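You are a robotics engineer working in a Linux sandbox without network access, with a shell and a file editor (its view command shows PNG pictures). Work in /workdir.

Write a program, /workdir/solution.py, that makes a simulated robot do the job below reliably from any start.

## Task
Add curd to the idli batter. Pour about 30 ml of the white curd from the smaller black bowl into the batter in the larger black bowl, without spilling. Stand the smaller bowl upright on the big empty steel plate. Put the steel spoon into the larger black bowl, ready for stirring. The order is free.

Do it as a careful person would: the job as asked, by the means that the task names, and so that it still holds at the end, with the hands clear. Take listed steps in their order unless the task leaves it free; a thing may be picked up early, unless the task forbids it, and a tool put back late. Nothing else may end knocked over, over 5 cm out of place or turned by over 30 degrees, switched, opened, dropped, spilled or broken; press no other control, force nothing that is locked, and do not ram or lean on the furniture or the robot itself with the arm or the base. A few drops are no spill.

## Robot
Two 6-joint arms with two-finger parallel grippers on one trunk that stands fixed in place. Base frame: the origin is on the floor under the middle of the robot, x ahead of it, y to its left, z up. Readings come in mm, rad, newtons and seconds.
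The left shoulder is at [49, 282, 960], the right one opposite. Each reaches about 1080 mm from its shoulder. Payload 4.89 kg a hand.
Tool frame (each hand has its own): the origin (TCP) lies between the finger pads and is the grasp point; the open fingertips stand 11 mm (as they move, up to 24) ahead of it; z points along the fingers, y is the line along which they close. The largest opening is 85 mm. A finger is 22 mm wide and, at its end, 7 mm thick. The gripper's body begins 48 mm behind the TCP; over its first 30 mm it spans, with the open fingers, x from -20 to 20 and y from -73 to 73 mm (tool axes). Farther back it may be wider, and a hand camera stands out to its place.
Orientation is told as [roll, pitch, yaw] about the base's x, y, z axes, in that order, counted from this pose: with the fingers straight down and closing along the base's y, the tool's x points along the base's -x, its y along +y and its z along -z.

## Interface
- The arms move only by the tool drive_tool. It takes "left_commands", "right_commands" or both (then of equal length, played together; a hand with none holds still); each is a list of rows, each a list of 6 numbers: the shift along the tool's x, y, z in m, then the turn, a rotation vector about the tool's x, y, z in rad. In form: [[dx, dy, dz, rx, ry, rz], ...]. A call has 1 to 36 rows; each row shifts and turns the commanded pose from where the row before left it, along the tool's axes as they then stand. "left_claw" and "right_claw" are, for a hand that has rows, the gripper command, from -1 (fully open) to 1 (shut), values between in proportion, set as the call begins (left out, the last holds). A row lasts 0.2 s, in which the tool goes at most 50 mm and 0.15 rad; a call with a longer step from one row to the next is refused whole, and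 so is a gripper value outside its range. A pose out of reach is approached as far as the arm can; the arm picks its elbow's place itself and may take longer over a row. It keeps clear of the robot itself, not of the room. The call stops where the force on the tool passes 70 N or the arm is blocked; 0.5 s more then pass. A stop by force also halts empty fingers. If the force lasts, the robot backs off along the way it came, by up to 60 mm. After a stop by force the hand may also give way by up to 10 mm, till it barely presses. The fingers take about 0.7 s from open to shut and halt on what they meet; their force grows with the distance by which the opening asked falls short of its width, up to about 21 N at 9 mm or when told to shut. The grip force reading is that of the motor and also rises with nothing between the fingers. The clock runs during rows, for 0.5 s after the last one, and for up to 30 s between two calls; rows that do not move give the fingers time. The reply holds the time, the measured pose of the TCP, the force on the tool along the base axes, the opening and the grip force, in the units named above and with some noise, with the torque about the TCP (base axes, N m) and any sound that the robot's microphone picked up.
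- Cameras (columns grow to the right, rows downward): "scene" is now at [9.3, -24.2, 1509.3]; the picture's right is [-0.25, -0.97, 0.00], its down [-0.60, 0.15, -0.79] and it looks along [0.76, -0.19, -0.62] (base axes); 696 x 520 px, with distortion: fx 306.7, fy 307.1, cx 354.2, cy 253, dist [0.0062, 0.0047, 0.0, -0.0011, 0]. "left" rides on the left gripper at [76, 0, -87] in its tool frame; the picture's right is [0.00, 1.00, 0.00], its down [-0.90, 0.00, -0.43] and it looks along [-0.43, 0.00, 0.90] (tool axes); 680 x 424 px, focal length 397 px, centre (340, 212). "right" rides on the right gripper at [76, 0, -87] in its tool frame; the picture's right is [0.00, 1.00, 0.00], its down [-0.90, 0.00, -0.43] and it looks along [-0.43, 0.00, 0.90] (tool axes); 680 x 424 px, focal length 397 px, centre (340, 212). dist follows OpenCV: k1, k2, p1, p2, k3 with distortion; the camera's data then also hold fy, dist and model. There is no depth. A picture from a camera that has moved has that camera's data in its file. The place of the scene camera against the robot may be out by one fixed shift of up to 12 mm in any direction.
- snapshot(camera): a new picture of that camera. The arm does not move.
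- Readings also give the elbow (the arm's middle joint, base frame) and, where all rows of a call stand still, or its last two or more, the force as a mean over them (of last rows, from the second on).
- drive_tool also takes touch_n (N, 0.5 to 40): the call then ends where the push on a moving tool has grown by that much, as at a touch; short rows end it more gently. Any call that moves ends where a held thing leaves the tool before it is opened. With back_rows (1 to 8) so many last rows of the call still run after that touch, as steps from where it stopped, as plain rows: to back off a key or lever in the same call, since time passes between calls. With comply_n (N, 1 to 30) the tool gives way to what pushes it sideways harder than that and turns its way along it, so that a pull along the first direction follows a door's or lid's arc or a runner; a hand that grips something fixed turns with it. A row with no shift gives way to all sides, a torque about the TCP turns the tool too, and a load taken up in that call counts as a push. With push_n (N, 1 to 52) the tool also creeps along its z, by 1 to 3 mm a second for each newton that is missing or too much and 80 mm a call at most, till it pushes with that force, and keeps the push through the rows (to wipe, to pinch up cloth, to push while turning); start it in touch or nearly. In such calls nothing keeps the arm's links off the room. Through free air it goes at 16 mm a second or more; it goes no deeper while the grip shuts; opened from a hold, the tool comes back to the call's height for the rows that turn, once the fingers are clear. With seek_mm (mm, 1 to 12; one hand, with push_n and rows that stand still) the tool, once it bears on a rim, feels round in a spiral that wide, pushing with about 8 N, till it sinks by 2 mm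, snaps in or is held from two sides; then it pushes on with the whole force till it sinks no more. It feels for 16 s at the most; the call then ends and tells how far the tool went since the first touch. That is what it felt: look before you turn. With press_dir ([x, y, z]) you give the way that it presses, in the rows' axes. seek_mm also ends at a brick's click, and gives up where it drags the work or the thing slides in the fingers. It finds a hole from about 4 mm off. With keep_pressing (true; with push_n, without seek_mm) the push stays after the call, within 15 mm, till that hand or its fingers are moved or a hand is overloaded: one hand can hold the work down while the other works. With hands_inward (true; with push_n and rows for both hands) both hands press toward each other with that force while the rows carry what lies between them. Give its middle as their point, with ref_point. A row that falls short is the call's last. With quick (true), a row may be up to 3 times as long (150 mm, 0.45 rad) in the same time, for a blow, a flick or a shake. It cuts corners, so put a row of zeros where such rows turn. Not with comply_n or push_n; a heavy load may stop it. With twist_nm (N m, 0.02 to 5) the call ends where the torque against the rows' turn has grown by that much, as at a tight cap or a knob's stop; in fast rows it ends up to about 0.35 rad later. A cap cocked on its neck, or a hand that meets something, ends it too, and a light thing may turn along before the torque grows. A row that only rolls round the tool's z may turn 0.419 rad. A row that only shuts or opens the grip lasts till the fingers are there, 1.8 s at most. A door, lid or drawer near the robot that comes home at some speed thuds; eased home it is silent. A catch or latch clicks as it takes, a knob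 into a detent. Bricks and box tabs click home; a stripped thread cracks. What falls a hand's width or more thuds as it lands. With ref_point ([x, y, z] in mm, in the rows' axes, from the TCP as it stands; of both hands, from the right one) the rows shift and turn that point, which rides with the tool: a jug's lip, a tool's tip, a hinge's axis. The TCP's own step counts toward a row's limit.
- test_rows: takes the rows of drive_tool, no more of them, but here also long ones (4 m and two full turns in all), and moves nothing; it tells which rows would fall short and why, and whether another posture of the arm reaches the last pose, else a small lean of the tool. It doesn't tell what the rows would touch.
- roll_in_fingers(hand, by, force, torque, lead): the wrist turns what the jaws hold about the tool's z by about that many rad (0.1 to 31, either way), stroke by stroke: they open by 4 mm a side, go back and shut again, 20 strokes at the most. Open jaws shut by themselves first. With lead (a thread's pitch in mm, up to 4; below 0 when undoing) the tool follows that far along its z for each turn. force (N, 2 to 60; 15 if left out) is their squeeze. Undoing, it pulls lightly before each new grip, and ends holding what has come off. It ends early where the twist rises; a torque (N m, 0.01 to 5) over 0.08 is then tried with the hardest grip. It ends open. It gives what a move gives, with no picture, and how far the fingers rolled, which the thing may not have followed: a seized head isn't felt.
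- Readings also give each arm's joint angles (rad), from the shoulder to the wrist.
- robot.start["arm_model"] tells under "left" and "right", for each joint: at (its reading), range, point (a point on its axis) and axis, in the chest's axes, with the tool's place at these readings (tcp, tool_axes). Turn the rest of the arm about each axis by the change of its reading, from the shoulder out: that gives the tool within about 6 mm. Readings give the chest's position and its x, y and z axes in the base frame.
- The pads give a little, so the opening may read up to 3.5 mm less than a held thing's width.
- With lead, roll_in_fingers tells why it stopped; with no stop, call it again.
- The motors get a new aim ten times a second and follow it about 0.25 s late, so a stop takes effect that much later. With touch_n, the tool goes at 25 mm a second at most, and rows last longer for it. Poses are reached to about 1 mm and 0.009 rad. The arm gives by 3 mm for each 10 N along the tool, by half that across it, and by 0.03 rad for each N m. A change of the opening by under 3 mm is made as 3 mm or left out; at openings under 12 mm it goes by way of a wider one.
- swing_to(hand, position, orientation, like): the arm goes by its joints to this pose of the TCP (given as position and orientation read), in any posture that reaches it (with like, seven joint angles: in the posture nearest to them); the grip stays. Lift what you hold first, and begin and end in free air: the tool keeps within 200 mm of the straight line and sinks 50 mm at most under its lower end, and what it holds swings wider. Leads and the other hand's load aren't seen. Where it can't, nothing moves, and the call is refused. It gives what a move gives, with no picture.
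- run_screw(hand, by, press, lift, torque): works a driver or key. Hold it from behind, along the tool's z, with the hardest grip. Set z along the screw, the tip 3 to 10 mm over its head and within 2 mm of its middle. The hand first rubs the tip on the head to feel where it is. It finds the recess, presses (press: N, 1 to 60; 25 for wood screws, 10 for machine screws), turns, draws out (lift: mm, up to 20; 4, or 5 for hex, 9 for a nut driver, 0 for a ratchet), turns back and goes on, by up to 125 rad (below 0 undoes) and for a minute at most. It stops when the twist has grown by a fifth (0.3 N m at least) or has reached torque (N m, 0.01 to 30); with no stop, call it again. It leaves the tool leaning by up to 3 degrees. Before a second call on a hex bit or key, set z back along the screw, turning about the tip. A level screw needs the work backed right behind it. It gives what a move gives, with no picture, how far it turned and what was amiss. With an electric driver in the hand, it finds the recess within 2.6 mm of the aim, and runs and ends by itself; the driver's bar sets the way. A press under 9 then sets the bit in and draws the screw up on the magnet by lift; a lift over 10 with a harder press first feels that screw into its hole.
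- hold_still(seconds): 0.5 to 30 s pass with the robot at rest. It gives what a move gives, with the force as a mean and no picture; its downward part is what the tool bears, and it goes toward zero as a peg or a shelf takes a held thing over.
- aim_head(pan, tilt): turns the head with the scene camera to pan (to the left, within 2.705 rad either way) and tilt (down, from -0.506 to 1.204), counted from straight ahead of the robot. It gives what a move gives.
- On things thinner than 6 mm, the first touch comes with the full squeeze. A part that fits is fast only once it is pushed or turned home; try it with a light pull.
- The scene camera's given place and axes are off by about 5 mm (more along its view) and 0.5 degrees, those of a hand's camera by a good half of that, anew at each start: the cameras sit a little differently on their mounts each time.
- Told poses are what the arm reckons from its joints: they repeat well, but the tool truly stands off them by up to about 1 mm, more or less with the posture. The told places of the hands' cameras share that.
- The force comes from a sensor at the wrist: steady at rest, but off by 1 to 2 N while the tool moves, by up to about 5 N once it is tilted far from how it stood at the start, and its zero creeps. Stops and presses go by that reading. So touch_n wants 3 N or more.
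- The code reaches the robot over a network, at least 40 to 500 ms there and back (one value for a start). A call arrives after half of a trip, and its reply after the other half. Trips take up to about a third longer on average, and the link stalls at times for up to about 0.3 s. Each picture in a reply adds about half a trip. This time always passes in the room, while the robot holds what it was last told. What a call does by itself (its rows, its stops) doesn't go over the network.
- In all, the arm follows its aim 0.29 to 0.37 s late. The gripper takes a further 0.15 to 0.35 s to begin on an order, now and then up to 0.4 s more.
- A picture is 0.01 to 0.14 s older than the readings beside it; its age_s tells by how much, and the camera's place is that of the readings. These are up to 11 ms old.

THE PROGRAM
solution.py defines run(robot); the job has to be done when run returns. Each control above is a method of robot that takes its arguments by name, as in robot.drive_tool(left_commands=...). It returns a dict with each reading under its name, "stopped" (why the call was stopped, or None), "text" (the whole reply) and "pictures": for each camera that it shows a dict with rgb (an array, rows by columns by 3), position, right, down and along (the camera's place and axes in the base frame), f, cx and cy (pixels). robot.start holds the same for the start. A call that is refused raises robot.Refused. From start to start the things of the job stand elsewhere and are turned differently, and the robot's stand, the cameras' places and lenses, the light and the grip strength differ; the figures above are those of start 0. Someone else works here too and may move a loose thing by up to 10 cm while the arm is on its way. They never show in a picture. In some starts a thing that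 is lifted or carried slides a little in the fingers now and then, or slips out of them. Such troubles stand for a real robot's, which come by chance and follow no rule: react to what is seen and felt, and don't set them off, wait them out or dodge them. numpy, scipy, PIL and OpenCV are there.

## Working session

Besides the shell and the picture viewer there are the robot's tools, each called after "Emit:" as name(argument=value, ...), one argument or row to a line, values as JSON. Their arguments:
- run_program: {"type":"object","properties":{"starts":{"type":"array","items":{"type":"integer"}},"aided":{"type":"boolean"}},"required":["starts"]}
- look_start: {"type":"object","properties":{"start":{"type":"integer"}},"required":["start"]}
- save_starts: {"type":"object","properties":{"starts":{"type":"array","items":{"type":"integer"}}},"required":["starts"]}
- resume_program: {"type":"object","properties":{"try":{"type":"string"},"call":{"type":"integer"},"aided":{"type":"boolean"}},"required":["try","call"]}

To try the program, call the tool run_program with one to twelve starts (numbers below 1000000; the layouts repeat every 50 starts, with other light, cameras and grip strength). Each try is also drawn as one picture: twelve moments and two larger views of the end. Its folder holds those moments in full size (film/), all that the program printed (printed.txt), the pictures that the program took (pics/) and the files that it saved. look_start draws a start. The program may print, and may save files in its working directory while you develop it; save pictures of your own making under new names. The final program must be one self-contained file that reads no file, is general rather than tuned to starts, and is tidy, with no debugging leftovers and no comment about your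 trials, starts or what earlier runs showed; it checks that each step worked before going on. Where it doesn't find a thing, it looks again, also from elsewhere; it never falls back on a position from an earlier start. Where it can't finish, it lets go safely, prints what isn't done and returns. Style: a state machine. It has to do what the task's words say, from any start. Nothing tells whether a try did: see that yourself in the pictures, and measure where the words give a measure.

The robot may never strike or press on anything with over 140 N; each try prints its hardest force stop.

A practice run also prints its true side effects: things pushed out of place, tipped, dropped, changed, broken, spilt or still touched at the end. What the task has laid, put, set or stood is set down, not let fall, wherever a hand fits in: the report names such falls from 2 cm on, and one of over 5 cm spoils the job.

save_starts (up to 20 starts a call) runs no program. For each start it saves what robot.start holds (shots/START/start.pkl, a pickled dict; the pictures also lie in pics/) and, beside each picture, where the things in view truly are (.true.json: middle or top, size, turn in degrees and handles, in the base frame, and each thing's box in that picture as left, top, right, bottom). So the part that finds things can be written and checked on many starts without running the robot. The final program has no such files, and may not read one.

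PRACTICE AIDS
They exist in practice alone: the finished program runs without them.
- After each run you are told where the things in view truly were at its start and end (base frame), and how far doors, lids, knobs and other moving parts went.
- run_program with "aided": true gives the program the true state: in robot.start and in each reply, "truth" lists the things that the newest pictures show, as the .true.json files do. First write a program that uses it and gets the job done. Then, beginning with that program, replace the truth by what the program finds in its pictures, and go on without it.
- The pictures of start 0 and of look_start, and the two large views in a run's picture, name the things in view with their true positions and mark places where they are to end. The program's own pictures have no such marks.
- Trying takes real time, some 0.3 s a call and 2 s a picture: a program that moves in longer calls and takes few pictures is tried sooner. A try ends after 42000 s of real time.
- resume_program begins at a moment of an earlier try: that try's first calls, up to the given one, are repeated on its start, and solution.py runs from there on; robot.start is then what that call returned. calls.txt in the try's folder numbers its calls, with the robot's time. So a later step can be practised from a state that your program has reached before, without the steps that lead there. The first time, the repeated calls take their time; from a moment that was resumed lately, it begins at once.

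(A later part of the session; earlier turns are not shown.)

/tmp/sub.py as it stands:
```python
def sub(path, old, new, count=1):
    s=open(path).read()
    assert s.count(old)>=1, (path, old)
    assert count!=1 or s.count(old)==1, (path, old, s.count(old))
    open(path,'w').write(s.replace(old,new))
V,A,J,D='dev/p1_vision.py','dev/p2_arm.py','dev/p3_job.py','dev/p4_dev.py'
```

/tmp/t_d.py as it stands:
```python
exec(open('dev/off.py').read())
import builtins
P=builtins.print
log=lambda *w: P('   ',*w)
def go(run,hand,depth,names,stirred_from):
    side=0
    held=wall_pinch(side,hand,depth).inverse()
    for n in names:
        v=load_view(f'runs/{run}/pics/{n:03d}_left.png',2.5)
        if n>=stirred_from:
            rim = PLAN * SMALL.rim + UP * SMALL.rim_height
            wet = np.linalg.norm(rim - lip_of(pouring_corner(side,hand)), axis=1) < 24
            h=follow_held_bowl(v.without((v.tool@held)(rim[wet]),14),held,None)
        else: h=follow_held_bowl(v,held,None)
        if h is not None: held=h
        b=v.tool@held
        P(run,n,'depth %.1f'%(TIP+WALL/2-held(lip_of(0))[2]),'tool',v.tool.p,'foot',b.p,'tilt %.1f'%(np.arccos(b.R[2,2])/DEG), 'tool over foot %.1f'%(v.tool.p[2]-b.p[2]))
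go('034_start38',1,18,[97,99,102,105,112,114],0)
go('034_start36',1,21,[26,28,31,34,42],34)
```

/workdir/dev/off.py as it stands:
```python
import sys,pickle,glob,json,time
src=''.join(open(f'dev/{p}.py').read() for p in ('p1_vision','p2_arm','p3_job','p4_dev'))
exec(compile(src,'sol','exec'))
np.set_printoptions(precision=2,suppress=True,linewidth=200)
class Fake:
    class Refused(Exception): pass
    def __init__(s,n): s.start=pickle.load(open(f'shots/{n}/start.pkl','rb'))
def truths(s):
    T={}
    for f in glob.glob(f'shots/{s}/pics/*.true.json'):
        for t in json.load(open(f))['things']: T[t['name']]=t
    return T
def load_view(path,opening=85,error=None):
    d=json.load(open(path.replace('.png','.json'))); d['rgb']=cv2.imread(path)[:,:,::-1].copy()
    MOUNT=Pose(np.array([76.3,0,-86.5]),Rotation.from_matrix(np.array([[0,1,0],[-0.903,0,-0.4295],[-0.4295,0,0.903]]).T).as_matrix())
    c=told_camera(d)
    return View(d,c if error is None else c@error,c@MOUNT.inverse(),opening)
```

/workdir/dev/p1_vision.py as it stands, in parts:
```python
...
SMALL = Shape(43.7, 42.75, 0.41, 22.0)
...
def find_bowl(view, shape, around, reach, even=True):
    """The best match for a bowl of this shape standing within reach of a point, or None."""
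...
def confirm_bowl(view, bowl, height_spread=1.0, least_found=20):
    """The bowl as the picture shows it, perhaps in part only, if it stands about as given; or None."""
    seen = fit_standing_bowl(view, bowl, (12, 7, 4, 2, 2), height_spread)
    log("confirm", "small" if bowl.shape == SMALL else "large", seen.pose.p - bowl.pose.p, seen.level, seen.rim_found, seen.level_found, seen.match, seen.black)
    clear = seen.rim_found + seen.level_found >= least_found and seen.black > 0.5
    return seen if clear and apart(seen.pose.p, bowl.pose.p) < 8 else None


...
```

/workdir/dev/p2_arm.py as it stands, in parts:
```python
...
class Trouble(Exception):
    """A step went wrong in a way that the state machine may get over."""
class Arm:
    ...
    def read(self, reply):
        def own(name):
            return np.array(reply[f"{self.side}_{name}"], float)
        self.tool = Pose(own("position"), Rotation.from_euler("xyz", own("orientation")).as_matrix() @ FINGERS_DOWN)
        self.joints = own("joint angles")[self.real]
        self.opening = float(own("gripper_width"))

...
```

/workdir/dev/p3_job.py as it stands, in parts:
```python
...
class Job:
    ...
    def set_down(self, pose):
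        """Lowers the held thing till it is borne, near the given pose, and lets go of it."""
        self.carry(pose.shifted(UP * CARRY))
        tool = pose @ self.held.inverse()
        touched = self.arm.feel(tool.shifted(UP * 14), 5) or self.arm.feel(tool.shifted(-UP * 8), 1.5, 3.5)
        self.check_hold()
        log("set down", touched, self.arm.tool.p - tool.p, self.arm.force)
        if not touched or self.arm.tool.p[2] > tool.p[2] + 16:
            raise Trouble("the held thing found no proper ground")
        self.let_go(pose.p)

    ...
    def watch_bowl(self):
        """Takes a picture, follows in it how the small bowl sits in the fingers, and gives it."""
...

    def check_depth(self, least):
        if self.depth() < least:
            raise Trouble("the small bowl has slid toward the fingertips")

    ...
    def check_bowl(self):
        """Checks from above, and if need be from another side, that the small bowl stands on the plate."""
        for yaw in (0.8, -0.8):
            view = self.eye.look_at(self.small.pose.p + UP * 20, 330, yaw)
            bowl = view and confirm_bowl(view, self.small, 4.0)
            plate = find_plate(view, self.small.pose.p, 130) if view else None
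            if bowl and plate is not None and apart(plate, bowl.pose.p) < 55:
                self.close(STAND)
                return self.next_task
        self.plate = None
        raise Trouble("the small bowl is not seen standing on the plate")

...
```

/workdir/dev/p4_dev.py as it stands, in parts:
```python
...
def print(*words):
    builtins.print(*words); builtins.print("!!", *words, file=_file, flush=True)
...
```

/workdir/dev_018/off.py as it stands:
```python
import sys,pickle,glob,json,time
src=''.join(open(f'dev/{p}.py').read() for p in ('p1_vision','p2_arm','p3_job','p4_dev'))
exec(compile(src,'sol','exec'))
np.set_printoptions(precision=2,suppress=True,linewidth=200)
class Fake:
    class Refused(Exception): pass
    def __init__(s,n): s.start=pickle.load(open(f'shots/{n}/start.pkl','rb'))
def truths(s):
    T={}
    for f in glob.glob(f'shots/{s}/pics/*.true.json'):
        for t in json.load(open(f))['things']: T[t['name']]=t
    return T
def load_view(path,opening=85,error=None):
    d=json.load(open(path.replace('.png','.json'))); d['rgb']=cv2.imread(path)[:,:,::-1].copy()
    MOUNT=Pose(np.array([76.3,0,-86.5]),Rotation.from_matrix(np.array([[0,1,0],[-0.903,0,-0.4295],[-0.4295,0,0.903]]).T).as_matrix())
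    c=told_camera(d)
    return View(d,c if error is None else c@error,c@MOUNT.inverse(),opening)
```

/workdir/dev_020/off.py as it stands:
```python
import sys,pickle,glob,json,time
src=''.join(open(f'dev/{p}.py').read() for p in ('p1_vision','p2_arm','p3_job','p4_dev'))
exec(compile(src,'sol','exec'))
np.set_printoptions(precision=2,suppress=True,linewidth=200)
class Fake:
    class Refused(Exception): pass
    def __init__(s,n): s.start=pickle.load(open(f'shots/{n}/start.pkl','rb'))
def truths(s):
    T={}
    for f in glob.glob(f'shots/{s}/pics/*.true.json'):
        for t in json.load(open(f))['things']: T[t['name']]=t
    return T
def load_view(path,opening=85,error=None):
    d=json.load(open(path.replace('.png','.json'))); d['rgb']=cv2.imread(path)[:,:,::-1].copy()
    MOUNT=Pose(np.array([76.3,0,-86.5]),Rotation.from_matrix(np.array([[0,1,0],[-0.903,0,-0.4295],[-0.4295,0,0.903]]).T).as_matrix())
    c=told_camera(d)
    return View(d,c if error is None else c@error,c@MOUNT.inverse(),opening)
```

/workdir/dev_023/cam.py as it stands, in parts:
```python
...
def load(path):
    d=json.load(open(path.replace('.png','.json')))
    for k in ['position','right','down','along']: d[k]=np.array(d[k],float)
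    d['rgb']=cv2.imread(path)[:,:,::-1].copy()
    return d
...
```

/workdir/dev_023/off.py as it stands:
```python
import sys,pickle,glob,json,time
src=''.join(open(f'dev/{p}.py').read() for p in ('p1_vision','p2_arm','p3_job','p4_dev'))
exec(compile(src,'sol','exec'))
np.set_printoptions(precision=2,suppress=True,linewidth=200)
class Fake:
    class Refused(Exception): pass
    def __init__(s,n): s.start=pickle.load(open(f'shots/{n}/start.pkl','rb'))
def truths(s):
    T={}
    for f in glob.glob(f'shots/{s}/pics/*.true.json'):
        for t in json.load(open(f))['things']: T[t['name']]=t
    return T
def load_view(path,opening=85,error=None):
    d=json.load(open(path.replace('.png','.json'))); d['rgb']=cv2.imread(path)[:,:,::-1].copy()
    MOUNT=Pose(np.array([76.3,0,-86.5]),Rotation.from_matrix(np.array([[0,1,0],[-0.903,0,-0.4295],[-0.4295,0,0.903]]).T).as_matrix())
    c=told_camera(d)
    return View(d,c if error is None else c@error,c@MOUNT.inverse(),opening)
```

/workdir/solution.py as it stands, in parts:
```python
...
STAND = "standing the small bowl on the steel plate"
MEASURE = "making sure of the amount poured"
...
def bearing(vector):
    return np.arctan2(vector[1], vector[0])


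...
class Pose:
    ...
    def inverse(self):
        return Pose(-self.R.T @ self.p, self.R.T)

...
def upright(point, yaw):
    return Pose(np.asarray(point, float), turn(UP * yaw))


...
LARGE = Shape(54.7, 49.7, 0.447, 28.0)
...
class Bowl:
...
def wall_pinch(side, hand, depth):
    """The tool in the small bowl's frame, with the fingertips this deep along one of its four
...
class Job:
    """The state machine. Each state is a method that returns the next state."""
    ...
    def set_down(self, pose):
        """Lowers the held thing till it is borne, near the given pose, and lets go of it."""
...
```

```bash
cd /workdir && cp -r dev dev_034 && python3 - <<'E'
exec(open('/tmp/sub.py').read())
sub(J,'''        if not touched or self.arm.tool.p[2] > tool.p[2] + 16:
            raise Trouble("the held thing found no proper ground")
''','''        early = self.arm.tool.p[2] > tool.p[2] + 16
        if not touched or early and not (self.pinch and self.has_slid()):
            raise Trouble("the held thing found no proper ground")
''')
sub(J,'''    def check_depth(self, least):''','''    def has_slid(self):
        """Whether a new picture shows the small bowl lower in the fingers than it was, or askew."""
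        depth = self.depth()
        try:
            self.watch_bowl()
        except Trouble:
            return True
        return self.depth() < depth - 5

    def check_depth(self, least):''')
sub(J,'''            bowl = view and confirm_bowl(view, self.small, 4.0)
''','''            bowl = view and (confirm_bowl(view, self.small, 4.0)
                             or find_bowl(view, SMALL, self.small.pose.p, 60, even=False))
''')
E
cat > /tmp/t_d2.py <<'E'
exec(open('/tmp/t_d.py').read().split("go('034_start38'")[0].replace("for n in names:","for run,n in names:"))
go(None,1,22,[('034_start38',105),('034_start38',112),('034_start38',114),('036_start38',120)],0)
E
python3 /tmp/t_d2.py
```

```text
    follow [17 27 12 12  1  0 18 31 31 14  1  1 16 26 11 11  9  0]
034_start38 105 depth 20.5 tool [ 819.61  193.78 1001.22] foot [850.32 186.24 943.89] tilt 31.5 tool over foot 57.3
    follow [22 22 22  0  0  0 22 22  0  0  0  1 22 22  0  0  1  0]
034_start38 112 depth 20.9 tool [822.86 208.56 980.89] foot [849.   173.17 933.01] tilt 1.3 tool over foot 47.9
    follow [20 20 21  0  0  0 20 20 19  4  3  0 20 20  3  3  0  0]
034_start38 114 depth 20.2 tool [ 671.76 -139.38  995.23] foot [ 676.52 -183.16  946.44] tilt 1.4 tool over foot 48.8
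    follow [ 5 32 33 34 35 36  4 11 11 24 19  8  4 10 10 12 12  6]
036_start38 120 depth 9.4 tool [ 672.2  -139.89  933.95] foot [ 677.94 -187.05  874.77] tilt 2.0 tool over foot 59.2
```

```bash
cd /workdir && python3 dev/final.py && cp solution.py /tmp/final_037.py && diff /tmp/final_034.py solution.py
```

```text
attributes never read set() | lines 1417 | longest 119
976c976,977
<         if not touched or self.arm.tool.p[2] > tool.p[2] + 16:
---
>         early = self.arm.tool.p[2] > tool.p[2] + 16
>         if not touched or early and not (self.pinch and self.has_slid()):
1172a1174,1182
>     def has_slid(self):
>         """Whether a new picture shows the small bowl lower in the fingers than it was, or askew."""
>         depth = self.depth()
>         try:
>             self.watch_bowl()
>         except Trouble:
>             return True
>         return self.depth() < depth - 5
> 
1293c1303,1304
<             bowl = view and confirm_bowl(view, self.small, 4.0)
---
>             bowl = view and (confirm_bowl(view, self.small, 4.0)
>                              or find_bowl(view, SMALL, self.small.pose.p, 60, even=False))
```

Emit:
run_program(
  starts=[36,38],
  aided=true,
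)

```text
start 36: the program ran to its end; ended at 137 s after 65 calls; force stops 0; side effects: none; picture: runs/037_start36/film.png
truly, at the start (base frame, mm): small black bowl middle [885.0, 283.0, 890.0], turned -86.0 degrees; large black bowl middle [735.0, 210.0, 894.0], turned -102.0 degrees; large steel plate middle [625.0, -140.0, 880.0], turned -90.0 degrees; steel spoon middle [576.0, 228.0, 872.0], turned 123.0 degrees; long spoon middle [643.0, 414.0, 880.0], turned -142.0 degrees; drink stirrer middle [648.0, 419.0, 884.0], turned 179.0 degrees; long spoon middle [643.0, 468.0, 880.0], turned 152.0 degrees; long spoon middle [648.0, 444.0, 870.0], turned -163.0 degrees; long spoon middle [642.0, 498.0, 880.0], turned 164.0 degrees; long spoon middle [691.0, 419.0, 875.0], turned -21.0 degrees; long spoon middle [652.0, 483.0, 861.0], turned -161.0 degrees; drink stirrer middle [702.0, 468.0, 898.0], turned 11.0 degrees; long spoon middle [692.0, 448.0, 874.0], turned -29.0 degrees; long spoon middle [697.0, 506.0, 880.0], turned 28.0 degrees; cutlery caddy middle [670.0, 478.0, 834.0], turned -90.0 degrees; small spoon middle [647.0, 530.0, 823.0], turned -179.0 degrees
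truly, at the end (base frame, mm): small black bowl middle [628.0, -144.0, 894.0], turned -105.0 degrees; large black bowl middle [735.0, 210.0, 894.0], turned -102.0 degrees; large steel plate middle [625.0, -140.0, 880.0], turned -90.0 degrees; steel spoon middle [699.0, 194.0, 908.0], turned 24.0 degrees; long spoon middle [643.0, 414.0, 880.0], turned -142.0 degrees; drink stirrer middle [648.0, 419.0, 884.0], turned 179.0 degrees; long spoon middle [643.0, 468.0, 880.0], turned 152.0 degrees; long spoon middle [648.0, 444.0, 870.0], turned -163.0 degrees; long spoon middle [642.0, 498.0, 880.0], turned 164.0 degrees; long spoon middle [691.0, 419.0, 875.0], turned -21.0 degrees; long spoon middle [652.0, 483.0, 861.0], turned -161.0 degrees; drink stirrer middle [702.0, 468.0, 898.0], turned 11.0 degrees; long spoon middle [692.0, 448.0, 874.0], turned -29.0 degrees; long spoon middle [697.0, 506.0, 880.0], turned 28.0 degrees; cutlery caddy middle [670.0, 478.0, 834.0], turned -90.0 degrees; small spoon middle [647.0, 530.0, 823.0], turned -179.0 degrees
About 31 ml of curd have been poured.

start 38: the program ran to its end; ended at 179 s after 75 calls; force stops 0; side effects: none; picture: runs/037_start38/film.png
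truly, at the start (base frame, mm): small black bowl middle [935.0, 233.0, 890.0], turned -86.0 degrees; large black bowl middle [840.0, 122.0, 894.0], turned -93.0 degrees; large steel plate middle [675.0, -190.0, 880.0], turned -90.0 degrees; steel spoon middle [698.0, 222.0, 872.0], turned 172.0 degrees; long spoon middle [693.0, 364.0, 880.0], turned -142.0 degrees; drink stirrer middle [698.0, 369.0, 884.0], turned 179.0 degrees; long spoon middle [693.0, 418.0, 880.0], turned 152.0 degrees; long spoon middle [698.0, 394.0, 870.0], turned -163.0 degrees; long spoon middle [692.0, 448.0, 880.0], turned 164.0 degrees; long spoon middle [702.0, 433.0, 861.0], turned -161.0 degrees; drink stirrer middle [752.0, 418.0, 898.0], turned 11.0 degrees
truly, at the end (base frame, mm): small black bowl middle [676.0, -186.0, 894.0], turned -146.0 degrees; large black bowl middle [840.0, 122.0, 894.0], turned -93.0 degrees; large steel plate middle [675.0, -190.0, 880.0], turned -90.0 degrees; steel spoon middle [826.0, 82.0, 911.0], turned 70.0 degrees; long spoon middle [693.0, 364.0, 880.0], turned -142.0 degrees; drink stirrer middle [698.0, 369.0, 884.0], turned 179.0 degrees; long spoon middle [693.0, 418.0, 880.0], turned 152.0 degrees; long spoon middle [698.0, 394.0, 870.0], turned -163.0 degrees; long spoon middle [692.0, 448.0, 880.0], turned 164.0 degrees; long spoon middle [702.0, 433.0, 861.0], turned -161.0 degrees; drink stirrer middle [752.0, 418.0, 898.0], turned 11.0 degrees
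About 29 ml of curd have been poured.
grip_spoon: the spoon is not under the fingers
```

```bash
cd /workdir && cat dev/expt.py dev/p8_top.py
```

```text
import sys,pickle,numpy as np,json,glob
start,fresh,err,cycles=int(sys.argv[1]),int(sys.argv[2]),float(sys.argv[3]),int(sys.argv[4])
d=pickle.load(open(f'/workdir/shots/{start}/start.pkl','rb'))
d['pictures']={'left':{k:(np.asarray(v).tolist()) for k,v in d['pictures']['left'].items() if k!='rgb'}}
d={k:v for k,v in d.items() if k not in('text','truth')}
T={t['name']:t for f in glob.glob(f'/workdir/shots/{start}/pics/*.true.json') for t in json.load(open(f))['things']}
c=lambda n:(T[n].get('centre') or T[n].get('middle'))[:2]
s=''.join(open(f'/workdir/dev/{p}.py').read() for p in ('p1_vision','p2_arm','p3_job','p4_dev','p8_top'))
s+=f"\nSTART={json.loads(json.dumps(d,default=lambda x:np.asarray(x).tolist()))!r}\nERR,TILTS={err},{list(map(float,sys.argv[5:]))}\nLARGE_AT,SMALL_AT={c('large black bowl')},{c('small black bowl' if fresh else 'large steel plate')}\n"
open('/workdir/solution.py','w').write(s)

class Wrap:
    def __init__(s, robot): s.r = robot; s.start = START; s.Refused = robot.Refused
    def __getattr__(s, k): return getattr(s.r, k)
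def run(robot):
    job = Job(Wrap(robot)); job.arm.read(robot.start); job.eye.board = 868.0
    job.eye.error = Pose(np.array([0, 0, ERR]), np.eye(3))
    job.stirred = True; job.curd = 93.3; job.thick = True
    job.plate = np.array([*SMALL_AT, 868.0])
    job.small = Bowl(SMALL, upright([*SMALL_AT, 868.0], 0.0))
    job.large = Bowl(LARGE, upright([*LARGE_AT, 868.0], 0.0), 33.0)
    job.locate_curd()
    print("RESULT before", round(job.surface.millilitres, 1), round(job.surface.slant / DEG))
    for tilt in TILTS:
        globals()["tilt_that_keeps"] = lambda *a, tilt=tilt: tilt * DEG
        job.open_tasks = [POUR, STAND]; job.visits.clear()
        job.park = lambda: job.find_batter
        job.finish = lambda: None
        job.run()
        job.locate_curd()
        print("RESULT", tilt, "left", round(job.surface.millilitres, 1), round(job.surface.slant / DEG))
```

```bash
cd /workdir && ls shots | tr '\n' ' '; cat > dev/expd.py <<'E'
import sys,pickle,numpy as np,json,glob
d=pickle.load(open(f'/workdir/shots/{sys.argv[1]}/start.pkl','rb'))
d['pictures']={'left':{k:(np.asarray(v).tolist()) for k,v in d['pictures']['left'].items() if k!='rgb'}}
d={k:v for k,v in d.items() if k not in('text','truth')}
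s=''.join(open(f'/workdir/dev/{p}.py').read() for p in ('p1_vision','p2_arm','p3_job','p4_dev'))
s+=f"\nSTART={json.loads(json.dumps(d,default=lambda x:np.asarray(x).tolist()))!r}\n"
s+='''
class Wrap:
    def __init__(s, robot): s.r = robot; s.start = START; s.Refused = robot.Refused
    def __getattr__(s, k): return getattr(s.r, k)
def run(robot):
    job = Job(Wrap(robot)); job.arm.read(robot.start); job.eye.board = 868.0
    job.stirred = job.thick = True; job.curd = 96.0
    job.plate = np.array([675.0, -190.0, 868.0])
    job.large = Bowl(LARGE, upright([840.0, 122.0, 868.0], 0.0), 33.0)
    job.pinch, job.held = (0, 1), wall_pinch(0, 1, 21).inverse()
    here = job.arm.tool @ job.held
    stand = upright([here.p[0], here.p[1], 868.0], bearing(here.R[:, 0]))
    job.small = Bowl(SMALL, stand)
    job.open_tasks = [STAND, MEASURE]
    carry, feel = job.carry, job.arm.feel
    job.carry, job.arm.feel = (lambda pose: None), (lambda *a: True)
    print("early by", job.arm.tool.p[2] - (stand @ job.held.inverse()).p[2])
    job.set_down(stand)
    job.carry, job.arm.feel = carry, feel
    job.park = lambda: job.check_bowl
    job.run()
'''
open('/workdir/solution.py','w').write(s)
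E
```

```text
0 1 10 11 12 13 14 15 16 17 18 19 2 26 3 4 5 50 51 52 53 54 55 56 57 58 59 6 60 61 62 63 64 65 66 67 68 69 7 8 9 
```

Emit:
save_starts(
  starts=[38],
)

```text
shots/38: start.pkl, pics/000_scene.true.json, pics/000_right.true.json, pics/000_left.true.json
```

```bash
cd /workdir && python3 dev/expd.py 38 && tail -3 solution.py | cut -c1-100
```

```text
    job.carry, job.arm.feel = carry, feel
    job.park = lambda: job.check_bowl
    job.run()
```

Emit:
resume_program(
  try="runs/034_start38",
  call=92,
  aided=true,
)

```text
start 38: the program ran to its end; ended at 237 s after 8 calls; force stops 0; side effects: none; picture: runs/039_start38/film.png
truly, at the start (base frame, mm): small black bowl middle [935.0, 233.0, 890.0], turned -86.0 degrees; large black bowl middle [840.0, 122.0, 894.0], turned -93.0 degrees; large steel plate middle [675.0, -190.0, 880.0], turned -90.0 degrees; steel spoon middle [698.0, 222.0, 872.0], turned 172.0 degrees; long spoon middle [693.0, 364.0, 880.0], turned -142.0 degrees; drink stirrer middle [698.0, 369.0, 884.0], turned 179.0 degrees; long spoon middle [693.0, 418.0, 880.0], turned 152.0 degrees; long spoon middle [698.0, 394.0, 870.0], turned -163.0 degrees; long spoon middle [692.0, 448.0, 880.0], turned 164.0 degrees; long spoon middle [702.0, 433.0, 861.0], turned -161.0 degrees; drink stirrer middle [752.0, 418.0, 898.0], turned 11.0 degrees
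truly, at the end (base frame, mm): small black bowl middle [677.0, -191.0, 894.0], turned -175.0 degrees; large black bowl middle [840.0, 122.0, 894.0], turned -93.0 degrees; large steel plate middle [675.0, -190.0, 880.0], turned -90.0 degrees; steel spoon middle [698.0, 222.0, 872.0], turned 172.0 degrees; long spoon middle [693.0, 364.0, 880.0], turned -142.0 degrees; drink stirrer middle [698.0, 369.0, 884.0], turned 179.0 degrees; long spoon middle [693.0, 418.0, 880.0], turned 152.0 degrees; long spoon middle [698.0, 394.0, 870.0], turned -163.0 degrees; long spoon middle [692.0, 448.0, 880.0], turned 164.0 degrees; long spoon middle [702.0, 433.0, 861.0], turned -161.0 degrees; drink stirrer middle [752.0, 418.0, 898.0], turned 11.0 degrees
early by 19.37141680760385
SLID 21.0 7.14 [ 0.59 -0.56  1.6 ]
About 26 ml of curd have been poured.
curd left 64.87 26.49
```

```bash
cd /workdir && python3 dev/final.py && cmp solution.py /tmp/final_037.py && echo same && cp -r dev dev_037
```

```text
attributes never read set() | lines 1417 | longest 119
same
```

Emit:
run_program(
  starts=[39,40,41,42,43,44],
  aided=false,
)

```text
start 39: the program ran to its end; ended at 148 s after 65 calls; force stops 0; side effects: none; picture: runs/040_start39/film.png
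truly, at the start (base frame, mm): small black bowl middle [797.0, 246.0, 890.0], turned -8.0 degrees; large black bowl middle [740.0, 122.0, 894.0], turned -93.0 degrees; large steel plate middle [575.0, -190.0, 880.0], turned -90.0 degrees; steel spoon middle [535.0, 225.0, 872.0], turned -168.0 degrees; long spoon middle [593.0, 364.0, 880.0], turned -142.0 degrees; drink stirrer middle [598.0, 369.0, 884.0], turned 179.0 degrees; long spoon middle [593.0, 418.0, 880.0], turned 152.0 degrees; long spoon middle [598.0, 394.0, 870.0], turned -163.0 degrees; long spoon middle [592.0, 448.0, 880.0], turned 164.0 degrees; drink stirrer middle [652.0, 418.0, 898.0], turned 11.0 degrees; long spoon middle [641.0, 369.0, 875.0], turned -21.0 degrees; long spoon middle [642.0, 398.0, 874.0], turned -29.0 degrees; long spoon middle [602.0, 433.0, 861.0], turned -161.0 degrees; long spoon middle [647.0, 456.0, 880.0], turned 28.0 degrees; cutlery caddy middle [620.0, 428.0, 834.0], turned -90.0 degrees; small spoon middle [597.0, 480.0, 823.0], turned -179.0 degrees
truly, at the end (base frame, mm): small black bowl middle [580.0, -193.0, 894.0], turned -1.0 degrees; large black bowl middle [740.0, 122.0, 894.0], turned -93.0 degrees; large steel plate middle [575.0, -190.0, 880.0], turned -90.0 degrees; steel spoon middle [702.0, 106.0, 910.0], turned 23.0 degrees; long spoon middle [593.0, 364.0, 880.0], turned -142.0 degrees; drink stirrer middle [598.0, 369.0, 884.0], turned 179.0 degrees; long spoon middle [593.0, 418.0, 880.0], turned 152.0 degrees; long spoon middle [598.0, 394.0, 870.0], turned -163.0 degrees; long spoon middle [592.0, 448.0, 880.0], turned 164.0 degrees; drink stirrer middle [652.0, 418.0, 898.0], turned 11.0 degrees; long spoon middle [641.0, 369.0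, 875.0], turned -21.0 degrees; long spoon middle [642.0, 398.0, 874.0], turned -29.0 degrees; long spoon middle [602.0, 433.0, 861.0], turned -161.0 degrees; long spoon middle [647.0, 456.0, 880.0], turned 28.0 degrees; cutlery caddy middle [620.0, 428.0, 834.0], turned -90.0 degrees; small spoon middle [597.0, 480.0, 823.0], turned -179.0 degrees
About 34 ml of curd have been poured.

start 40: the program ran to its end; ended at 162 s after 65 calls; force stops 0; side effects: none; picture: runs/040_start40/film.png
truly, at the start (base frame, mm): small black bowl middle [914.0, 281.0, 890.0], turned -1.0 degrees; large black bowl middle [751.0, 247.0, 894.0], turned 133.0 degrees; large steel plate middle [625.0, -140.0, 880.0], turned -90.0 degrees; steel spoon middle [630.0, 175.0, 872.0], turned -97.0 degrees; long spoon middle [643.0, 414.0, 880.0], turned -142.0 degrees; drink stirrer middle [648.0, 419.0, 884.0], turned 179.0 degrees; long spoon middle [643.0, 468.0, 880.0], turned 152.0 degrees; long spoon middle [648.0, 444.0, 870.0], turned -163.0 degrees; green chilli middle [755.0, -36.0, 891.0], turned 83.0 degrees; long spoon middle [642.0, 498.0, 880.0], turned 164.0 degrees; green chilli middle [752.0, -38.0, 876.0], turned 93.0 degrees; green chilli middle [762.0, -48.0, 884.0], turned 176.0 degrees; green chilli middle [763.0, -26.0, 882.0], turned -5.0 degrees; yellow dish middle [762.0, -38.0, 881.0], turned -90.0 degrees; green chilli middle [761.0, -38.0, 876.0], turned 90.0 degrees; red bowl middle [725.0, 67.0, 888.0], turned -90.0 degrees
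truly, at the end (base frame, mm): small black bowl middle [621.0, -145.0, 894.0], turned -17.0 degrees; large black bowl middle [751.0, 247.0, 894.0], turned 133.0 degrees; large steel plate middle [625.0, -140.0, 880.0], turned -90.0 degrees; steel spoon middle [704.0, 246.0, 912.0], turned 2.0 degrees; long spoon middle [643.0, 414.0, 880.0], turned -142.0 degrees; drink stirrer middle [648.0, 419.0, 884.0], turned 179.0 degrees; long spoon middle [643.0, 468.0, 880.0], turned 152.0 degrees; long spoon middle [648.0, 444.0, 870.0], turned -163.0 degrees; long spoon middle [642.0, 498.0, 880.0], turned 164.0 degrees; long spoon middle [691.0, 419.0, 875.0], turned -21.0 degrees; drink stirrer middle [702.0, 468.0, 898.0], turned 11.0 degrees; long spoon middle [652.0, 483.0, 861.0], turned -161.0 degrees; long spoon middle [692.0, 448.0, 874.0], turned -29.0 degrees
About 32 ml of curd have been poured.

start 41: the program ran to its end; ended at 159 s after 65 calls; force stops 0; side effects: none; picture: runs/040_start41/film.png
truly, at the start (base frame, mm): small black bowl middle [935.0, 183.0, 890.0], turned -86.0 degrees; large black bowl middle [840.0, 72.0, 894.0], turned -93.0 degrees; large steel plate middle [675.0, -240.0, 880.0], turned -90.0 degrees; steel spoon middle [645.0, 138.0, 872.0], turned 176.0 degrees; long spoon middle [693.0, 314.0, 880.0], turned -142.0 degrees; drink stirrer middle [698.0, 319.0, 884.0], turned 179.0 degrees; long spoon middle [698.0, 344.0, 870.0], turned -163.0 degrees; long spoon middle [693.0, 368.0, 880.0], turned 152.0 degrees; long spoon middle [692.0, 398.0, 880.0], turned 164.0 degrees; long spoon middle [741.0, 319.0, 875.0], turned -21.0 degrees; long spoon middle [702.0, 383.0, 861.0], turned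 -161.0 degrees; drink stirrer middle [752.0, 368.0, 898.0], turned 11.0 degrees; long spoon middle [742.0, 348.0, 874.0], turned -29.0 degrees; long spoon middle [747.0, 406.0, 880.0], turned 28.0 degrees; cutlery caddy middle [720.0, 378.0, 834.0], turned -90.0 degrees; small spoon middle [697.0, 430.0, 823.0], turned -179.0 degrees
truly, at the end (base frame, mm): small black bowl middle [673.0, -243.0, 894.0], turned -146.0 degrees; large black bowl middle [840.0, 72.0, 894.0], turned -93.0 degrees; large steel plate middle [675.0, -240.0, 880.0], turned -90.0 degrees; steel spoon middle [826.0, 33.0, 911.0], turned 70.0 degrees; long spoon middle [693.0, 314.0, 880.0], turned -142.0 degrees; drink stirrer middle [698.0, 319.0, 884.0], turned 179.0 degrees; long spoon middle [698.0, 344.0, 870.0], turned -163.0 degrees; long spoon middle [693.0, 368.0, 880.0], turned 152.0 degrees; long spoon middle [692.0, 398.0, 880.0], turned 164.0 degrees; long spoon middle [741.0, 319.0, 875.0], turned -21.0 degrees; long spoon middle [702.0, 383.0, 861.0], turned -161.0 degrees; drink stirrer middle [752.0, 368.0, 898.0], turned 11.0 degrees; long spoon middle [742.0, 348.0, 874.0], turned -29.0 degrees; long spoon middle [747.0, 406.0, 880.0], turned 28.0 degrees; cutlery caddy middle [720.0, 378.0, 834.0], turned -90.0 degrees; small spoon middle [697.0, 430.0, 823.0], turned -179.0 degrees
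About 29 ml of curd have been poured.

start 42: the program ran to its end; ended at 141 s after 65 calls; force stops 0; side effects: none; picture: runs/040_start42/film.png
truly, at the start (base frame, mm): small black bowl middle [956.0, 122.0, 890.0], turned 29.0 degrees; large black bowl middle [785.0, 161.0, 894.0], turned 139.0 degrees; large steel plate middle [675.0, -240.0, 880.0], turned -90.0 degrees; steel spoon middle [613.0, -9.0, 872.0], turned -98.0 degrees; long spoon middle [693.0, 314.0, 880.0], turned -142.0 degrees; drink stirrer middle [698.0, 319.0, 884.0], turned 179.0 degrees; long spoon middle [693.0, 368.0, 880.0], turned 152.0 degrees; long spoon middle [698.0, 344.0, 870.0], turned -163.0 degrees; long spoon middle [692.0, 398.0, 880.0], turned 164.0 degrees; drink stirrer middle [752.0, 368.0, 898.0], turned 11.0 degrees; long spoon middle [702.0, 383.0, 861.0], turned -161.0 degrees; long spoon middle [741.0, 319.0, 875.0], turned -21.0 degrees; long spoon middle [742.0, 348.0, 874.0], turned -29.0 degrees; long spoon middle [747.0, 406.0, 880.0], turned 28.0 degrees; small spoon middle [697.0, 430.0, 823.0], turned -179.0 degrees; cutlery caddy middle [720.0, 378.0, 834.0], turned -90.0 degrees
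truly, at the end (base frame, mm): small black bowl middle [678.0, -236.0, 894.0], turned -31.0 degrees; large black bowl middle [785.0, 161.0, 894.0], turned 139.0 degrees; large steel plate middle [675.0, -240.0, 880.0], turned -90.0 degrees; steel spoon middle [760.0, 130.0, 911.0], turned 51.0 degrees; long spoon middle [693.0, 314.0, 880.0], turned -142.0 degrees; drink stirrer middle [698.0, 319.0, 884.0], turned 179.0 degrees; long spoon middle [693.0, 368.0, 880.0], turned 152.0 degrees; long spoon middle [698.0, 344.0, 870.0], turned -163.0 degrees; long spoon middle [692.0, 398.0, 880.0], turned 164.0 degrees; drink stirrer middle [752.0, 368.0, 898.0], turned 11.0 degrees; long spoon middle [702.0, 383.0, 861.0], turned -161.0 degrees; long spoon middle [741.0, 319.0, 875.0], turned -21.0 degrees; long spoon middle [742.0, 348.0, 874.0], turned -29.0 degrees; long spoon middle [747.0, 406.0, 880.0], turned 28.0 degrees; small spoon middle [697.0, 430.0, 823.0], turned -179.0 degrees; cutlery caddy middle [720.0, 378.0, 834.0], turned -90.0 degrees
About 31 ml of curd have been poured.

start 43: the program ran to its end; ended at 159 s after 65 calls; force stops 0; side effects: none; picture: runs/040_start43/film.png
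truly, at the start (base frame, mm): small black bowl middle [963.0, 143.0, 890.0], turned 110.0 degrees; large black bowl middle [804.0, 96.0, 894.0], turned -79.0 degrees; large steel plate middle [675.0, -240.0, 880.0], turned -90.0 degrees; steel spoon middle [645.0, 57.0, 872.0], turned -7.0 degrees; long spoon middle [693.0, 314.0, 880.0], turned -142.0 degrees; drink stirrer middle [698.0, 319.0, 884.0], turned 179.0 degrees; long spoon middle [698.0, 344.0, 870.0], turned -163.0 degrees; long spoon middle [693.0, 368.0, 880.0], turned 152.0 degrees; long spoon middle [741.0, 319.0, 875.0], turned -21.0 degrees; long spoon middle [692.0, 398.0, 880.0], turned 164.0 degrees; drink stirrer middle [752.0, 368.0, 898.0], turned 11.0 degrees; long spoon middle [742.0, 348.0, 874.0], turned -29.0 degrees; long spoon middle [702.0, 383.0, 861.0], turned -161.0 degrees; long spoon middle [747.0, 406.0, 880.0], turned 28.0 degrees; red bowl middle [775.0, -33.0, 888.0], turned -90.0 degrees; cutlery caddy middle [720.0, 378.0, 834.0], turned -90.0 degrees
truly, at the end (base frame, mm): small black bowl middle [678.0, -246.0, 894.0], turned 50.0 degrees; large black bowl middle [804.0, 96.0, 894.0], turned -79.0 degrees; large steel plate middle [675.0, -240.0, 880.0], turned -90.0 degrees; steel spoon middle [782.0, 56.0, 912.0], turned 60.0 degrees; long spoon middle [693.0, 314.0, 880.0], turned -142.0 degrees; drink stirrer middle [698.0, 319.0, 884.0], turned 179.0 degrees; long spoon middle [698.0, 344.0, 870.0], turned -163.0 degrees; long spoon middle [693.0, 368.0, 880.0], turned 152.0 degrees; long spoon middle [692.0, 398.0, 880.0], turned 164.0 degrees; long spoon middle [741.0, 319.0, 875.0], turned -21.0 degrees; drink stirrer middle [752.0, 368.0, 898.0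], turned 11.0 degrees; long spoon middle [702.0, 383.0, 861.0], turned -161.0 degrees; long spoon middle [742.0, 348.0, 874.0], turned -29.0 degrees; long spoon middle [747.0, 406.0, 880.0], turned 28.0 degrees; red bowl middle [775.0, -33.0, 888.0], turned -90.0 degrees; cutlery caddy middle [720.0, 378.0, 834.0], turned -90.0 degrees
About 30 ml of curd have been poured.

start 44: the program ran to its end; ended at 139 s after 65 calls; force stops 0; side effects: none; picture: runs/040_start44/film.png
truly, at the start (base frame, mm): small black bowl middle [855.0, 201.0, 890.0], turned 54.0 degrees; large black bowl middle [685.0, 187.0, 894.0], turned -59.0 degrees; large steel plate middle [575.0, -190.0, 880.0], turned -90.0 degrees; steel spoon middle [523.0, -3.0, 872.0], turned -150.0 degrees; long spoon middle [593.0, 364.0, 880.0], turned -142.0 degrees; drink stirrer middle [598.0, 369.0, 884.0], turned 179.0 degrees; long spoon middle [593.0, 418.0, 880.0], turned 152.0 degrees; long spoon middle [598.0, 394.0, 870.0], turned -163.0 degrees; long spoon middle [592.0, 448.0, 880.0], turned 164.0 degrees; long spoon middle [641.0, 369.0, 875.0], turned -21.0 degrees; drink stirrer middle [652.0, 418.0, 898.0], turned 11.0 degrees; long spoon middle [642.0, 398.0, 874.0], turned -29.0 degrees; long spoon middle [602.0, 433.0, 861.0], turned -161.0 degrees; long spoon middle [647.0, 456.0, 880.0], turned 28.0 degrees; cutlery caddy middle [620.0, 428.0, 834.0], turned -90.0 degrees; small spoon middle [597.0, 480.0, 823.0], turned -179.0 degrees
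truly, at the end (base frame, mm): small black bowl middle [571.0, -187.0, 894.0], turned 74.0 degrees; large black bowl middle [685.0, 187.0, 894.0], turned -59.0 degrees; large steel plate middle [575.0, -190.0, 880.0], turned -90.0 degrees; steel spoon middle [639.0, 188.0, 912.0], turned -1.0 degrees; long spoon middle [593.0, 364.0, 880.0], turned -142.0 degrees; drink stirrer middle [598.0, 369.0, 884.0], turned 179.0 degrees; long spoon middle [593.0, 418.0, 880.0], turned 152.0 degrees; long spoon middle [598.0, 394.0, 870.0], turned -163.0 degrees; long spoon middle [592.0, 448.0, 880.0], turned 164.0 degrees; long spoon middle [641.0, 369.0, 875.0], turned -21.0 degrees; drink stirrer middle [652.0, 418.0, 898.0], turned 11.0 degrees; long spoon middle [642.0, 398.0, 874.0], turned -29.0 degrees; long spoon middle [602.0, 433.0, 861.0], turned -161.0 degrees; long spoon middle [647.0, 456.0, 880.0], turned 28.0 degrees; cutlery caddy middle [620.0, 428.0, 834.0], turned -90.0 degrees
About 30 ml of curd have been poured.
```

```bash
cd /workdir && python3 dev/t_audit.py runs/040_start*
```

```text
runs/040_start39 curd 73 left(plane) 34 slant 32 diff 39.7 batter rise 14.1
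runs/040_start40 curd 85 left(plane) 47 slant 34 diff 37.7 batter rise 14.4
runs/040_start41 curd 79 left(plane) 44 slant 36 diff 35.0 batter rise 14.3
runs/040_start42 curd 76 left(plane) 40 slant 30 diff 36.3 batter rise 14.4
runs/040_start43 curd 85 left(plane) 55 slant 6 diff 29.9 batter rise 0.0
runs/040_start44 curd 89 left(plane) 59 slant 6 diff 30.1 batter rise 14.3
```

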